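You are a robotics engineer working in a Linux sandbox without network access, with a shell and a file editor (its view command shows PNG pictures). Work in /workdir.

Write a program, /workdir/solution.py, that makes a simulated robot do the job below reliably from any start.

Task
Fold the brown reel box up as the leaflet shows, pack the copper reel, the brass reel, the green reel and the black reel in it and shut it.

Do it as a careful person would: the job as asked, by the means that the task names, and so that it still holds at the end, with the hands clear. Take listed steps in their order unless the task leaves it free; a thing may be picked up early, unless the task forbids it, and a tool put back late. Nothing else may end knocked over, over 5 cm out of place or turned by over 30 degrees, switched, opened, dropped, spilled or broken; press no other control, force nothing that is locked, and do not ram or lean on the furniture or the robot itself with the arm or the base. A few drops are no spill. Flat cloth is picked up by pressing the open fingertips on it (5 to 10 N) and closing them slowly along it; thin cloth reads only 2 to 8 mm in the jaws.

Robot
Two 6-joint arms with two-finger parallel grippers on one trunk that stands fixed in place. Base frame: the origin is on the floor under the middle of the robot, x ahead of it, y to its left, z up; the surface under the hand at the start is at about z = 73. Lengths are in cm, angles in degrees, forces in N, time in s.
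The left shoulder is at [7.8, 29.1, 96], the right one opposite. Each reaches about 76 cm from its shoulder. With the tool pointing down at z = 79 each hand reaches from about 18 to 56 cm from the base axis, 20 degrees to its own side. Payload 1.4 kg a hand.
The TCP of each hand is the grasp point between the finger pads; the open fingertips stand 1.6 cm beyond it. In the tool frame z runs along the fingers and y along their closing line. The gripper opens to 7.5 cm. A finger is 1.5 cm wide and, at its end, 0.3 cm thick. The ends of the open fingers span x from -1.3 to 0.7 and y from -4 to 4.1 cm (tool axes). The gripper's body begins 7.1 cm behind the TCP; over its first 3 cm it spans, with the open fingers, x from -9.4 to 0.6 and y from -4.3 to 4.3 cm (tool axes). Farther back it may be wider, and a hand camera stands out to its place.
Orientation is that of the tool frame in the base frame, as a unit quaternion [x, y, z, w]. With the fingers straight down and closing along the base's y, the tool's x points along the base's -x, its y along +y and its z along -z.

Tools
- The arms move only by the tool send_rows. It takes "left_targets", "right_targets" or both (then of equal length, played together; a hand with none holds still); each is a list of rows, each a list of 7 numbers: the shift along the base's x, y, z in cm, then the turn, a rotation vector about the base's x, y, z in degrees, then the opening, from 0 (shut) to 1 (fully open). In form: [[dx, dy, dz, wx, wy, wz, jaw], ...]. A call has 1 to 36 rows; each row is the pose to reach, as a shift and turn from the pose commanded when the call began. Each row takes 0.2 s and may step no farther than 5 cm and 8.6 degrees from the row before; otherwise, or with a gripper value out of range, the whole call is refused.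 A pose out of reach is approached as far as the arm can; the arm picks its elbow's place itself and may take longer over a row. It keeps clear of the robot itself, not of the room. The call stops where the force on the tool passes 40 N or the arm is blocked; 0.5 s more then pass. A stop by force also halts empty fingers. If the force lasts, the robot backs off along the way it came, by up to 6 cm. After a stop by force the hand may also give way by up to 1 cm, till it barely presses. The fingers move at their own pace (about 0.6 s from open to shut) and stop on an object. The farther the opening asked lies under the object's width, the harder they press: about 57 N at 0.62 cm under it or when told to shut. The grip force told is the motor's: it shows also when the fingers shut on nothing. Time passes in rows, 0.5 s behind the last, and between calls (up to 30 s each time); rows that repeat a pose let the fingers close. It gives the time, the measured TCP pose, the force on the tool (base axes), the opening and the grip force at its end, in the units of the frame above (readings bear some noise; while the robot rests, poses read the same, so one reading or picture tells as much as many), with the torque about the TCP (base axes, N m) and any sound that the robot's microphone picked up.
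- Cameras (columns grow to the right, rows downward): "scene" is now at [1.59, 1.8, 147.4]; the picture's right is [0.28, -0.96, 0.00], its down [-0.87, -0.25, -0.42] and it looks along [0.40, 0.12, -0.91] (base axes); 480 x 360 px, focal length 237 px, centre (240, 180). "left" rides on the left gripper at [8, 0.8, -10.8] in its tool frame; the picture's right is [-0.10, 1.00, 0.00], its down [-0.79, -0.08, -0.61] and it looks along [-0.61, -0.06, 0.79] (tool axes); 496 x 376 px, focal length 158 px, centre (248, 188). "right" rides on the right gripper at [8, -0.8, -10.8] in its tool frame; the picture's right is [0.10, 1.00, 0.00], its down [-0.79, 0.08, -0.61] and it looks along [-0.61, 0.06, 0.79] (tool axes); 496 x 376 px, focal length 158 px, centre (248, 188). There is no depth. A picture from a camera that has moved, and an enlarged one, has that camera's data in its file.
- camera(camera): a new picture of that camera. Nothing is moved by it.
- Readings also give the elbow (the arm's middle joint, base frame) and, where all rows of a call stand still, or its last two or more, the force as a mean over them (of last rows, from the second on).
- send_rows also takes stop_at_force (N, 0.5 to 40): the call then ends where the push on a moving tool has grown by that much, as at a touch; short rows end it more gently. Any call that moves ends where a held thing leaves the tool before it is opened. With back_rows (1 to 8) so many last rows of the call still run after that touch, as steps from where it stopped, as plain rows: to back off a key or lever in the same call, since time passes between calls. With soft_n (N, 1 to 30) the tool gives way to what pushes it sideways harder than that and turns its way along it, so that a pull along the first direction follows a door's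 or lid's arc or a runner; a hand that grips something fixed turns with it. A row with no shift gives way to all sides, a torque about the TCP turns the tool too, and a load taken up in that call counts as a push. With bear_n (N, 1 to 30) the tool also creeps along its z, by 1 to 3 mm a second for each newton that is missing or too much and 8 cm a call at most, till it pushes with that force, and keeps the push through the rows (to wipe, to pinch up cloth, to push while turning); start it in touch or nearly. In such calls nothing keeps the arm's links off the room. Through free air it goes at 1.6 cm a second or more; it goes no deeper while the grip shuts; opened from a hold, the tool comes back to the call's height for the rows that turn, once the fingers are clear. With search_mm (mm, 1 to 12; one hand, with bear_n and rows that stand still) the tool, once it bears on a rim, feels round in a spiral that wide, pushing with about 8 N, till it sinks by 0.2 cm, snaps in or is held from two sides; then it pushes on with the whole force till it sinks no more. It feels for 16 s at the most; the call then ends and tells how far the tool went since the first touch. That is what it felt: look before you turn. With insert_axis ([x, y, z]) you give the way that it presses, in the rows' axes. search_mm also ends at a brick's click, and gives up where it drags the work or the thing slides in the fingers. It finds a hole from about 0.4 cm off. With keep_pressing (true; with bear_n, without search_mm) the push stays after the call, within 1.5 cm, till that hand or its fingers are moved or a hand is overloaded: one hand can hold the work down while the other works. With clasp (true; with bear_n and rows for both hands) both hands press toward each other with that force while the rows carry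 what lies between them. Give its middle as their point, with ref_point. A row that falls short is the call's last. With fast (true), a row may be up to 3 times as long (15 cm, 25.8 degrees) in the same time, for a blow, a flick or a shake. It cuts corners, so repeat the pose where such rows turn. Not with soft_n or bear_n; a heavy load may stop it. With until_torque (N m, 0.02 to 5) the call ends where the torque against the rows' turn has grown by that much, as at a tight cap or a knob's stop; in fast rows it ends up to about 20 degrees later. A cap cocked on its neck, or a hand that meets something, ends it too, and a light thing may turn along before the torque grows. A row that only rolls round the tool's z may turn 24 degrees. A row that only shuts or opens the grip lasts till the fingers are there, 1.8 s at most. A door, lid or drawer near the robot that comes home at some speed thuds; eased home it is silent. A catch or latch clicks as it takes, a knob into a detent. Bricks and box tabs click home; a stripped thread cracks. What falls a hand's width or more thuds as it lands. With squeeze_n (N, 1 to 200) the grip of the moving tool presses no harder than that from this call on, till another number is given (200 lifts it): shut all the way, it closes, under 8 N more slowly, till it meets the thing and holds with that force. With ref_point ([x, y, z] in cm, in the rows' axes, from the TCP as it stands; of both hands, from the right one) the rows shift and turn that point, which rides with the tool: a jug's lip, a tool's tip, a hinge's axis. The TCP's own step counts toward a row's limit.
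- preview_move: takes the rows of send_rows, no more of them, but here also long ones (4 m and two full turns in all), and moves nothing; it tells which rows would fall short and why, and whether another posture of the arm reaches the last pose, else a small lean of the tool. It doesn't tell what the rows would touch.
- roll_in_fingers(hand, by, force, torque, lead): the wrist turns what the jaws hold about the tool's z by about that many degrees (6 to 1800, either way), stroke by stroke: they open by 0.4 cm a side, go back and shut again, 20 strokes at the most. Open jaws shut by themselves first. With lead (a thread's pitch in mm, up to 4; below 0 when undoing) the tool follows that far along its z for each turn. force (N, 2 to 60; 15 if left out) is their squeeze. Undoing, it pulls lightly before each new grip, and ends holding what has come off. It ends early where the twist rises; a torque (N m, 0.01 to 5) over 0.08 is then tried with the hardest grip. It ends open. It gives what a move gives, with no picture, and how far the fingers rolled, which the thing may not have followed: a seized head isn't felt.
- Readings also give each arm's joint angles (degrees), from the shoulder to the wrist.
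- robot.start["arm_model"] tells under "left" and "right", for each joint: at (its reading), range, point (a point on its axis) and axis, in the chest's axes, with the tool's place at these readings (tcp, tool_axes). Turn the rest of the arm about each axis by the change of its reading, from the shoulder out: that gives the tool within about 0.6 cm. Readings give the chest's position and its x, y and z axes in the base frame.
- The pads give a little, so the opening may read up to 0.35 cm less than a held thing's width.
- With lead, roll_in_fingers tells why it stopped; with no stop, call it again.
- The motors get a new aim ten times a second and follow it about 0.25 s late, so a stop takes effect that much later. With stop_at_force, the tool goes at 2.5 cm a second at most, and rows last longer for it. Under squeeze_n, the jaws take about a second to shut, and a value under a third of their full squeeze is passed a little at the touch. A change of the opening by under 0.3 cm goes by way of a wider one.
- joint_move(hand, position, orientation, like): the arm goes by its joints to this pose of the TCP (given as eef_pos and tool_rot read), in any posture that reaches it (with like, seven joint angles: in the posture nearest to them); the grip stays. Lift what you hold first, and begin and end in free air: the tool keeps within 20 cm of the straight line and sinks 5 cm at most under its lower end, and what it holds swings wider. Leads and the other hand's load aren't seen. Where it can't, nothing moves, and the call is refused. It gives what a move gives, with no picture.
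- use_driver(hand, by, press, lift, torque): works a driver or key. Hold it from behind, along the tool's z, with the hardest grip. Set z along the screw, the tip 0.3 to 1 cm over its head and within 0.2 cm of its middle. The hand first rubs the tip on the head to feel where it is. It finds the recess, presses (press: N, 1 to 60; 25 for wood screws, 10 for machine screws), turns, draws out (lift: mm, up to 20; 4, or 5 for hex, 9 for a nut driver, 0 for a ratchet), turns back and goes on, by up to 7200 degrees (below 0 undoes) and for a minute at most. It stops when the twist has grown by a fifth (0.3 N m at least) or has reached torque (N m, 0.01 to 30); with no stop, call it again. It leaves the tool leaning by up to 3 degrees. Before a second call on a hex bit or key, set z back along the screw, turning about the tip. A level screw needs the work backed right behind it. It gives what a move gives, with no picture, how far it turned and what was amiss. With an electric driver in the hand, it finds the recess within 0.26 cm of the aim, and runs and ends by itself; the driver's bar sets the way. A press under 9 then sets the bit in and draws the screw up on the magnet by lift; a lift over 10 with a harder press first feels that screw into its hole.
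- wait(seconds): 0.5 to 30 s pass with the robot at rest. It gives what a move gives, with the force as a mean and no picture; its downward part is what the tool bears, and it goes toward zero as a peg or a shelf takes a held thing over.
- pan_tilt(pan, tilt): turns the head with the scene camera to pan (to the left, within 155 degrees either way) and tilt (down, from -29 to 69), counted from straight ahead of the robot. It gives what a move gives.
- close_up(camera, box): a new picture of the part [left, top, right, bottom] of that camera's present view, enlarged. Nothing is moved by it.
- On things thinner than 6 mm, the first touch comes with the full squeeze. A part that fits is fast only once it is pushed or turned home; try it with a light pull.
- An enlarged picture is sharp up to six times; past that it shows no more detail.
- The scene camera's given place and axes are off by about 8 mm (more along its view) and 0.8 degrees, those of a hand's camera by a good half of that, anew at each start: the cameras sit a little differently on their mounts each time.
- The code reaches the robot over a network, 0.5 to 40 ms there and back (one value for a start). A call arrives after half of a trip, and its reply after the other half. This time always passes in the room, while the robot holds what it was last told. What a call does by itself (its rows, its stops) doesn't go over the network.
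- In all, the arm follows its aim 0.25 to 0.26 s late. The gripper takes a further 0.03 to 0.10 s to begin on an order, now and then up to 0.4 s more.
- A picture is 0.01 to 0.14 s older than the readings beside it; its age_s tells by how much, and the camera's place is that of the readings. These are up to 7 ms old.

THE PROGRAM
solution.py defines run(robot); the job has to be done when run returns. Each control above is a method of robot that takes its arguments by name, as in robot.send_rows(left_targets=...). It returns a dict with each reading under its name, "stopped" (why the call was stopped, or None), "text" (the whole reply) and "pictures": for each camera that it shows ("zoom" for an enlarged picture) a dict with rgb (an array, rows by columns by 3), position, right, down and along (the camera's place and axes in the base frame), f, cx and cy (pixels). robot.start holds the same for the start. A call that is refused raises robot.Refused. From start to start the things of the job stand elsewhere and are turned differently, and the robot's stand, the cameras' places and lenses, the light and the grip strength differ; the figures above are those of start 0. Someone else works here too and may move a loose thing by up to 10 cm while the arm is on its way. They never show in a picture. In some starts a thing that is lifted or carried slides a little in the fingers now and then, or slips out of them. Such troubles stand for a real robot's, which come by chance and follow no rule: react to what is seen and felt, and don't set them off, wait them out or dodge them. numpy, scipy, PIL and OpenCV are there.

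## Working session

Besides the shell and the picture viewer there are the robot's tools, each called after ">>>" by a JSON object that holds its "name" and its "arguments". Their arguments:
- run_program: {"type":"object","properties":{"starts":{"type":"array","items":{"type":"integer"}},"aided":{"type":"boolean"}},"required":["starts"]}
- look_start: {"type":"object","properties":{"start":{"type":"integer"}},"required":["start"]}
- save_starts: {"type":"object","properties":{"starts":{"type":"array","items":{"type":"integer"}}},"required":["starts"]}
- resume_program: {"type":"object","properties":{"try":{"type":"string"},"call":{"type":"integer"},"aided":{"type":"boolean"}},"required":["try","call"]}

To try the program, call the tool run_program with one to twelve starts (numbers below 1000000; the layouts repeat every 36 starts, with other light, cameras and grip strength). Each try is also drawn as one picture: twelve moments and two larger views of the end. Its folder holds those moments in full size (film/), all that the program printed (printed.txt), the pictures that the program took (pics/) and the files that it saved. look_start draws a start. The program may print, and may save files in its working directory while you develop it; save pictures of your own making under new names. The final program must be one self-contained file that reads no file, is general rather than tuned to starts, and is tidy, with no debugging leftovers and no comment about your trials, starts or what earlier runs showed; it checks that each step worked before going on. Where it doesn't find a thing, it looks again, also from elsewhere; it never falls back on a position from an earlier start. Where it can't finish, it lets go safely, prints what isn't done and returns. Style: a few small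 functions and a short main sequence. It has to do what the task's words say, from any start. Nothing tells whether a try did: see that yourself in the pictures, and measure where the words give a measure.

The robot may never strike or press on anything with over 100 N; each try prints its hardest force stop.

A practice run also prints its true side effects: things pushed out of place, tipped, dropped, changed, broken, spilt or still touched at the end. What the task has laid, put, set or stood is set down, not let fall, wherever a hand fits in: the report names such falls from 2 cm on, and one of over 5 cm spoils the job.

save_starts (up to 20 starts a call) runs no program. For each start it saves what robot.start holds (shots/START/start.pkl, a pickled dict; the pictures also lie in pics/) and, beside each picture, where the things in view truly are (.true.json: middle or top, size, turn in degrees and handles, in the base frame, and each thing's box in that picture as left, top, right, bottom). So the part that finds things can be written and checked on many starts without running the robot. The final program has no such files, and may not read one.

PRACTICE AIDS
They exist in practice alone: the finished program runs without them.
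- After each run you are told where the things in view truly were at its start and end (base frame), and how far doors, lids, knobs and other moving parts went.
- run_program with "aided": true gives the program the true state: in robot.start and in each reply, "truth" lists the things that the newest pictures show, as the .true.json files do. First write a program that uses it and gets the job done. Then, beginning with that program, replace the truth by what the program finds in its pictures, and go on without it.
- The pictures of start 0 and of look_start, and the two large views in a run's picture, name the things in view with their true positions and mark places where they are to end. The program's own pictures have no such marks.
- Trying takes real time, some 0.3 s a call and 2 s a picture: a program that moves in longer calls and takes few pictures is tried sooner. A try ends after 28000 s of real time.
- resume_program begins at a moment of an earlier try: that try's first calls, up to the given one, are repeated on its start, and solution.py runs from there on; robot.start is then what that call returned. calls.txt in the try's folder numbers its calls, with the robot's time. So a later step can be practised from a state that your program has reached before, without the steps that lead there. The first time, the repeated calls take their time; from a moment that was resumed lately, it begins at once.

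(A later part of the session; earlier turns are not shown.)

```bash
cd /workdir && cat src/50_fold.py src/60_main.py
```

```text
# ---------------------------------------------------------------- the sides and their ears

def pin(box, hand, u, v, force):
    """Waypoints that set the shut fingertips on the card and hold it down."""
    at = partial(box.key, axes=tool(0, 0, 25 * hand))
    return [at([u, v * hand, 8]), at([u, v * hand, 1.3]), at([u, v * hand, CARD], push=(0, 0, -3), pace=0.35),
            at([u, v * hand, CARD], push=(0, -hand * force / 7, -force))]


def start_side(hands, box, hand):
    """Lifts a side off the table: one fingertip stands on the floor, the other pad takes the edge up.

    Tells whether the edge has stayed on the pad.
    """
    def standing(height, lean, gap, force, pace=1):
        return box.key([-1, 11.3 * hand, height], tool(0, 0, lean * hand), gap, 0, (0, 0, -force), pace)

    def rocking(lean, gap, force):
        return box.key([-1, 8.35 * hand, CARD], tool(0, 0, lean * hand), gap, -hand, (0, 0, -force), 1)

    hands.move_both({-hand: [hands.eased(-hand), parked(-hand)], hand: [
        standing(8, 3, 7.4, 0, 4.5), standing(1.2, 3, 7.4, 0, 4.5), standing(0.15, 3.5, 7.4, 3, 0.35)]})
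    hands.move(hand, standing(0.15, 3.5, 7.4, 18), standing(0.15, 3.5, 6.9, 18), standing(0.15, 3.2, 6.4, 19),
               standing(0.15, 2.6, 6, 20), *[standing(0.15, 2, 5.6, 20)] * 2, squeeze_n=15)
    hands.move(hand, rocking(-3, 5.2, 20), rocking(-12, 4.8, 20), rocking(-24, 4.3, 19))
    pinched = hands.width(hand) > 4.65
    hands.move(hand, rocking(-14, 4.3, 2))
    hands.move(hand, rocking(-12, 7, 0), standing(4, 0, 7.4, 0, 3), squeeze_n=200)
    hands.anchor(hand)
    return pinched


def raise_side(hands, box, hand):
    """Slips the shut fingers under the lifted side and folds it well past upright."""
    def at(out, height, inward=0.0, up=0.0, pace=1.2):
        return box.key([-1, (SIDE + out) * hand, height], tool(0, -5, 12 * hand), push=(0, -inward * hand, up), pace=pace)

    def arc(angle, force, radius=3.9):
        return at(radius * cos(angle) + 0.5 * sin(angle), 0.15 + radius * sin(angle), force * sin(angle), force * cos(angle))

    hands.move_both({hand: [at(6.5, 4, pace=4), at(6.5, 1.2, pace=4), at(6.5, 0.25)], -hand: pin(box, -hand, -2.5, 3.5, 14)})
    hands.move(hand, at(5.2, 0.25, 3), at(4.9, 0.6, 7), at(4.2, 1.8, 6, 2), arc(60, 4), arc(90, 4), arc(115, 4),
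               arc(140, 5), arc(150, 10, 4.3))
    hands.wait(5)
    hands.move(hand, arc(140, 3), arc(100, 0), at(3, 5, pace=3))


def fold_side(hands, eyes, hand):
    side, box = ("side", hand), place_box(hands, eyes)
    for _ in range(3 * (eyes.folds[side] < 20)):
        lifted = start_side(hands, box, hand)
        box = eyes.locate({side: 8})
        if lifted:
            break
    raise_side(hands, box, hand)
    hands.withdraw()
    eyes.locate(*[{side: angle, ("ear", hand, -1): -angle / 8, ("ear", hand, 1): -angle / 8} for angle in (82, 50, 5)])
    require(eyes.folds[side] > 76, "the side does not stand")


def roll_ear(hands, box, hand, end):
    """Grips the ear at the front (-1) or back (+1) end of a side and rolls it well past square."""
    most, dwell = (153, 5) if end > 0 else (142, 1.5)

    def at(angle, gap, height=2.8):
        bearing = -hand * (angle if end > 0 else 180 - angle)
        axes = turn(z=np.clip(bearing, -most, most)) @ tool(0, -31 * (end < 0))
        side = box @ Frame([EAR * end, SIDE * hand, 0.15], turn(x=-2 * hand))
        return side.key([3.4 * cos(bearing), 3.4 * sin(bearing), height], axes, gap, pace=3)

    hands.move(hand, at(-10, 4.2, 7), at(-10, 4.2), at(5 - 5 * end, 2), *[at(15 - 15 * end, 0)] * 2)
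    hands.move(hand, *[at(angle, 0) for angle in np.linspace(45, most, 5)])
    require(hands.holds(hand, CARD), "the ear is not in the jaws")
    hands.wait(dwell)
    hands.move(hand, at(most - 5, 1), at(130, 1.6), at(108, 2.5, 4), at(95, 3, 7))


def fold_ears(hands, eyes, hand):
    if eyes.folds["side", hand] < 76 and eyes.folds["ear", hand, -1] < 60:
        fold_side(hands, eyes, hand)
    hands.move(-hand, *pin(place_box(hands, eyes, 1), -hand, 13, 7.5, 9))
    for end in (-1, 1):
        if eyes.folds["ear", hand, end] < 60:
            roll_ear(hands, eyes.locate(), hand, end)
            eyes.folds["ear", hand, end] = 82
    hands.withdraw()


# ---------------------------------------------------------------- the front wall

def on_side(box, tip=0, gap=0, height=2.4, down=0, back=0, lean=8):
    """The left hand's grip on the left side of the tray, which is tipped back by so much."""
    side = panel_frame(box, ("side", LEFT), {"floor": tip, ("side", LEFT): -lean})
    return side.key([3.2, SIDE, height], tool(0, -22), gap, push=(-back, 0, -down) @ side.axes, pace=3)


def at_front(box, u, height, ahead=0.0, up=0.0, gap=0.0, lean=-10, tip=0, pace=1.5):
    """The tip of the right hand's farther finger at the front wall."""
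    floor = panel_frame(box, "floor", {"floor": tip})
    return floor.key([u, -3, height], turn(y=-tip) @ tool(90, lean, -28.5 - min(height, 8)), gap, -1, (ahead, 0, up), pace)


def on_front(box, hand, height=1.5, gap=0.0, down=0.0):
    """A hand's grip on the finished front wall."""
    return box.key([-6.3, 3 * hand, height], tool(-90 * hand, 0, 30 * hand), gap, push=(0, 0, -down))


def tip_tray(hands, box):
    """The left hand grips the left side and tips the tray back, so that the front comes off the table."""
    hands.move_both({LEFT: [on_side(box, 0, 4, 8), on_side(box, 0, 4), *[on_side(box)] * 3],
                     RIGHT: [box.key([-9, -20, 16], tool(90, 0, -20))]})
    require(hands.holds(LEFT, CARD), "the side is not in the jaws")
    hands.move(LEFT, *[on_side(box, tip, down=3) for tip in (10, 25, 45)])


def lift_front(hands, box, tipped):
    """The right hand gets behind the front wall and keeps it up while the tray comes down again."""
    def behind(angle, tip):
        return at_front(box, FRONT - 8.8 * cos(angle) - 0.5, 0.15 + 8.8 * sin(angle), 2.5 * sin(angle), 2.5 * cos(angle), tip=tip)

    u, _, height = box.local(panel_frame(box, "floor", {"floor": tipped}).point([FRONT_EDGE, 0, -2.9]))
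    hands.move(RIGHT, box.key([u, -12, 20], tool(90, -10, -20)), at_front(box, u - 0.5, 20, pace=4), at_front(box, u, height, pace=3))
    hands.move_both({LEFT: [*[on_side(box, tip, down=5, back=2) for tip in (45, 45, 30, 15, 0)],
                            on_side(box, -1.5, down=11, back=1.5, lean=0)],
                     RIGHT: [behind(15, tipped), behind(35, tipped), behind(55, 30), behind(70, 15), behind(82, 0)]})


def roll_front(hands, box):
    """The right hand strokes the inner wall over the ears and down, its nearer finger staying outside."""
    at = partial(at_front, box)
    hands.move(RIGHT, at(-5.8, 8, 6, -1.5), at(-4.6, 7.3, 6, -4, 5.5), at(-3.8, 5.5, 4, -9, 6.3), at(-3.8, 4, 1, -11, 5.8, -3),
               at(-4.5, 2.2, 0, -9, 4.5, 0), at(-5.3, 1.7, 0, -7, 2.5, 0), *[at(-6.3, 1.5, 0, -3, 0, 0)] * 3)
    hands.move(LEFT, on_side(box, lean=0))
    hands.let_go(LEFT, 2.5, 6)
    hands.withdraw(which=[LEFT])


def lock_front(hands, eyes):
    """One hand keeps the double wall together while the other presses on its top, till both tabs have clicked home."""
    def at(height, down=0.0, pace=4.5):
        return box.key([u, -(5.2 + height / 4) * hand, height], tool(25 * hand, 10, -25 * hand), push=(0, 0, -down), pace=pace)

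    for hand, u in ((RIGHT, -6), (RIGHT, -6), (RIGHT, -5.7), (RIGHT, -6.3), (LEFT, -6), (LEFT, -5.7)):
        hold_front(hands, eyes, hand, 34)
        hands.move(hand, *[hands.eased(hand)] * 3, squeeze_n=10)
        box = eyes.locate()
        hands.move(-hand, at(9), at(6.6), at(5.5, 3, 0.4), at(5.4, 15))
        hands.move(-hand, at(5.4, 27))
        hands.move(hand, *[hands.eased(hand, 1.2)] * 3)  # with a little play the inner wall sinks all the way
        hands.wait(2.5)
        hands.move(-hand, at(5.4, 10))
        hands.move(hand, *[hands.eased(hand, 0)] * 2, squeeze_n=200)
        hands.move(-hand, at(5.5), at(9), squeeze_n=200)
        if hands.clicks >= 2:
            return
    raise Missed("the tabs have not clicked")


def fold_front(hands, eyes):
    tip_tray(hands, place_box(hands, eyes, 1))
    box = eyes.box
    eyes.locate(*[{"floor": tip, "back": tip} for tip in (42, 20, 0)])
    tip = eyes.folds["floor"]
    eyes.box, eyes.folds["floor"], eyes.folds["back"] = box, 0, 12
    require(tip > 33, "the tray has not tipped")
    lift_front(hands, box, min(tip, 45))
    eyes.locate(*[{"front": angle, "inner": angle / 6, ("side", LEFT): 89} for angle in (77, 30, 0)])
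    raised = eyes.folds["front"]
    eyes.folds.update(front=0.6 * raised, inner=0)
    require(raised > 60, "the front wall has not come up")
    roll_front(hands, eyes.box)
    eyes.folds.update({name: 90 for name in PANELS if name in ("front", "top", "inner") or name[0] in ("side", "ear")})
    require(hands.holds(RIGHT, DOUBLE_WALL), "the inner wall is not down")


# ---------------------------------------------------------------- the back wall and the lid's panels

def hold_front(hands, eyes, hand, x):
    """The hand takes the front wall, unless it holds it, and slides the box to that distance from the robot."""
    if not hands.holds(hand, DOUBLE_WALL):
        hands.withdraw()
        at = partial(on_front, eyes.locate(), hand)
        hands.move(hand, at(9, 5), at(gap=5), at(gap=2), at(), at())
    hands.move(hand, on_front(on_table(x, np.clip(eyes.box.origin[1], -4.5, 4)), hand, down=2))
    require(hands.holds(hand, DOUBLE_WALL), "the front wall is not in the jaws")
    return eyes.locate()


def raise_back(hands, eyes, hand, edge):
    """The shut fingers get under the lid's edge and lift it round till the back wall has taken its crease."""
    def at(angle, v, force=0.0, pace=2.0):
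        tip = box.local(panel_frame(box, "lid", {"back": min(angle, 90), "lid": max(angle - 90, 0)}).point([19.5, v * hand, -0.4]))
        push = force * np.array([-sin(angle), -hand * max(cos(angle), 0) / 2, cos(angle)])
        return box.key(tip, tool(0, 0, 54 * hand), push=push, pace=pace)

    box, v = hold_front(hands, eyes, -hand, 31), edge - 2.5
    hands.move(hand, at(40, edge + 4, pace=4), at(7, edge + 2, pace=4), at(7, v),
               *[at(angle, v, 3) for angle in np.linspace(20, 105, 6)])
    hands.wait(2)
    hands.move(hand, at(90, v, pace=3), at(52, v, pace=3), at(52, edge + 3, pace=3))
    eyes.locate({"back": 42}, {"back": 10})
    require(eyes.folds["back"] > 28, "the back wall has not come up")
    eyes.folds["back"] = 41  # where it springs back to; the lid now faces the camera, which hardly shows its angle


def at_crease(box, hand, name, folds):
    """Gives waypoints on the flap or a wing, by how far the lid is still raised and the panel folded."""
    hinge, outward, slant = ([FLAP, 4 * hand, 0.15], 0, 47) if name == "flap" else ([18.4, WING * hand, 0.15], 90, 30)

    def at(raised, fold, gap, roll=None, radius=2.8, finger=0, force=0.0, down=0.0, pace=3.0):
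        lid = panel_frame(box, "lid", {part: folds[part] * raised for part in ("back", "lid")})
        axes = turn(y=90 - (fold if roll is None else roll)) @ tool(-90 * hand, 0, slant * hand)
        push = (-force * sin(fold), 0, force * cos(fold) - down)
        crease = lid @ Frame(hinge, turn(z=outward * hand))
        return crease.key([radius * cos(fold), 0, radius * sin(fold)], axes, gap, finger * hand, push, pace)

    return at


def grip_panel(hands, hand, at, fold):
    """The lower finger gets under the panel without touching the table, and the jaws shut."""
    roll = max(fold, 46)
    under = at(1, fold - 4, 5.5, roll, 2.2, pace=2)
    under[2] = max(under[2], TABLE + 3)
    hands.move(hand, at(1, max(fold, 30), 6, roll + 6, 7, pace=4.5), under, *[at(1, fold + 6, 2.5, roll, 2.4)] * 2,
               *[at(1, roll - 10, 0, roll, 2.4)] * 2)
    require(hands.holds(hand, CARD), "the panel is not in the jaws")


def fold_flap(hands, eyes):
    """Rolls the flap only just past square: its spring has to hold the lid shut."""
    raise_back(hands, eyes, LEFT, 13)
    at = at_crease(eyes.box, LEFT, "flap", eyes.folds)
    grip_panel(hands, LEFT, at, eyes.folds["flap"])
    hands.move(LEFT, at(0.7, 70, 0), at(0.5, 90, 0), *[at(0.4, 102, 0, down=0.5)] * 2)
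    require(hands.holds(LEFT, CARD), "the flap has slipped")
    hands.move(LEFT, at(0.45, 80, 0), at(0.5, 65, 3, 75), at(0.5, 70, 5, 80, 10, pace=4))
    eyes.folds.update(back=22, flap=50)


def fold_wing(hands, eyes, hand):
    """Grips a wing, lays the lid on the table, rolls the wing over and presses it flat; the lid gives way sideways meanwhile."""
    def pressing(fold, gap, roll, force):
        return at(0, fold, gap, roll, 3.2, 1, force) - np.pad([0, hand], (0, 10))

    at = at_crease(hold_front(hands, eyes, -hand, 31), hand, "wing", eyes.folds)
    grip_panel(hands, hand, at, eyes.folds["wing", hand])
    hands.move(hand, at(0.6, 70, 0), at(0.25, 100, 0, down=1), at(0, 122, 0, down=2))
    hands.move(hand, pressing(130, 1, 114, 7), pressing(155, 2.5, 105, 8), pressing(168, 3, 96, 12))
    hands.wait(2.5)
    hands.move(hand, pressing(155, 4, 95, 3), pressing(115, 6, 95, 1), at(0, 110, 6, 100, 14, 1, pace=4), parked(hand))
    eyes.locate(*[{("wing", hand): angle} for angle in (90, 55, 10)])
    require(eyes.folds["wing", hand] > 82, "the wing does not stand")


def stand_lid(hands, eyes):
    """Raises the back wall again and moves the box to where the reels can be put in."""
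    raise_back(hands, eyes, RIGHT, 8.8)
    hands.move(RIGHT, parked(RIGHT))
    hold_front(hands, eyes, LEFT, 36)
    hands.withdraw()


# ---------------------------------------------------------------- shutting the lid

def turn_box(hands, box, goal):
    """The left hand takes the front wall and slides the box round to the goal."""
    def at(place, height=2.9, gap=0.0, down=0.0):
        return place.key([-6.3, 1, height], tool(-90), gap, push=(0, 0, -down))

    hands.move(LEFT, at(box, 20, 5), at(box, 9, 5), at(box, gap=4), at(box, gap=2), *[at(box)] * 2)
    require(hands.holds(LEFT, DOUBLE_WALL), "the front wall is not in the jaws")
    hands.move(LEFT, *[at(blend(box, goal, share), down=2) for share in np.linspace(0, 1, 5)], at(goal))
    hands.let_go(LEFT, 3.5, 6)


def from_behind(box, u, height, ahead=0.0, down=0.0, pace=2.0):
    """Both tips of the open left hand, which leans back over the lid."""
    return box.key([u, 0, height], tool(180, 48), 7.4, push=(-ahead, 0, -down), pace=pace)


def before_front(box, u, height, ahead=0.0, down=0.0, gap=0.0, lean=45, pace=3.0):
    """The tip of the right hand's inner finger at the front of the box."""
    return box.key([u, 0, height], tool(-90, -lean), gap, 1, (ahead, 0, -down), pace)


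def lower_lid(hands, box, creased):
    """The right hand stands against the front wall; the left one brings the lid over.

    A lid that is creased already is pushed low down, so that its wings come over the ears.
    """
    at = partial(from_behind, box)
    hands.move(LEFT, hands.eased(LEFT, rise=3), box.key([2, 0, 20], tool(-120, 10), 7.4), box.key([20, 0, 20], tool(180, 35), 7.4))
    hands.move_both({RIGHT: [before_front(box, -8.5, 9), before_front(box, -8.5, 3.5), before_front(box, -6.9, 3.5)],
                     LEFT: [at(23, 17, pace=4), at(22, 11, pace=4)]})
    over = [at(13, 7.3), at(5, 7.3, 3, 0, 1.5)] if creased else [at(15.5, 13.2, 1.5), at(8, 14.5, 2), at(3.3, 12, 2.5, 1.2, 1.5)]
    hands.move(LEFT, *over, at(1.7, 9, 1.5, 3.2, 1.2))


def tuck_flap(hands, box):
    """One right fingertip takes over the lid, the other one folds the flap behind the front wall; the left hand backs the box."""
    def at(u, *way, **how):
        return before_front(box, u + deeper, *way, **how)

    deeper = 0.0
    hands.move(RIGHT, at(-11, 4.5), at(-10, 14.5, lean=35), at(-2, 14.5, gap=5, lean=10), at(-2, 10.6, 0, 2, 5, 5, pace=1))
    hands.move(LEFT, *[from_behind(box, *spot, pace=3) for spot in ((3, 9.3), (8.7, 7), (8.7, 3.8), (7.5, 3.8))])
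    hands.move_both({RIGHT: [at(-1.9, 10.8, 4, 2.5, 3.5, 38, pace=1)], LEFT: [from_behind(box, 7.5, 3.8, 1.5)]})
    for span in (9.1, 8.6, 8.1):
        deeper += box.local(hands.tip(LEFT))[0] - box.local(hands.tip(RIGHT))[0] - span
        hands.move(RIGHT, at(-1.9, 10.8, 4, 2.5, 3.5, 38, pace=0.5), at(-2.6, 7.7, 4.5, 3, 3.5, 39, pace=0.5))
        if box.local(hands.tip(RIGHT))[2] < 8.25:
            break
        hands.move(RIGHT, at(-1.9, 10.8, 4, 2.5, 3.5, 38, pace=1))
    deeper /= 2
    hands.move_both({RIGHT: [at(-3.3, 7.1, 0, 4, 4.2, 15, pace=1.5), at(-3.4, 5.2, 0, 8, 4.7, 2, pace=1)],
                     LEFT: [from_behind(box, 7.5, 3.8)]})
    hands.wait(6)


def shut_lid(hands, eyes):
    """Turns the box's hinge to the left, so that each hand has an end of it, and shuts the lid."""
    def lid_angle():
        eyes.survey()
        eyes.locate({}, *[{"back": back, "lid": lid, "flap": max(lid, 50)} for back, lid in ((48, 42), (85, 50), (89, 92))])
        return eyes.folds["back"] + eyes.folds["lid"]

    if lid_angle() < 110:
        goal = on_table(36, -2, 98)
        turn_box(hands, eyes.box, goal)
        eyes.box = goal
        eyes.locate()
    lower_lid(hands, eyes.box, eyes.folds["lid"] > 25)
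    tuck_flap(hands, eyes.box)
    require(lid_angle() > 172 and not any(in_box(eyes, name) for name in PLACES), "the lid stands open")


# ---------------------------------------------------------------- the job

STEPS = [("find the blank", measure),
         *[(f"fold the {name} side up", partial(fold_side, hand=hand)) for hand, name in HANDS.items()],
         *[(f"fold the {name} ears in", partial(fold_ears, hand=hand)) for hand, name in HANDS.items()],
         ("fold the front wall over the ears", fold_front),
         ("lock the front wall's tabs", lock_front),
         ("raise the back wall and fold the flap", fold_flap),
         *[(f"fold the {name} wing", partial(fold_wing, hand=hand)) for hand, name in HANDS.items()],
         ("stand the lid up", stand_lid),
         *[(f"pack the {name} reel", partial(pack_reel, name=name)) for name in PLACES],
         ("shut the lid", shut_lid)]


def attempt(hands, eyes, what, step):
    """Tries a step a few times; after each miss both hands let go. Tells whether it worked."""
    for _ in range(5):
        try:
            step(hands, eyes)
            return True
        except Missed as trouble:
            print(f"Could not {what}: {trouble}.")
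            hands.retreat()
    return False


def run(robot):
    hands = Hands(robot)
    eyes = Eyes(hands)
    for index, (what, step) in enumerate(STEPS):
        if not attempt(hands, eyes, what, step):
            print("Not done:", "; ".join(what for what, _ in STEPS[index:]))
            return
    print("The box is folded, packed and shut.")
```

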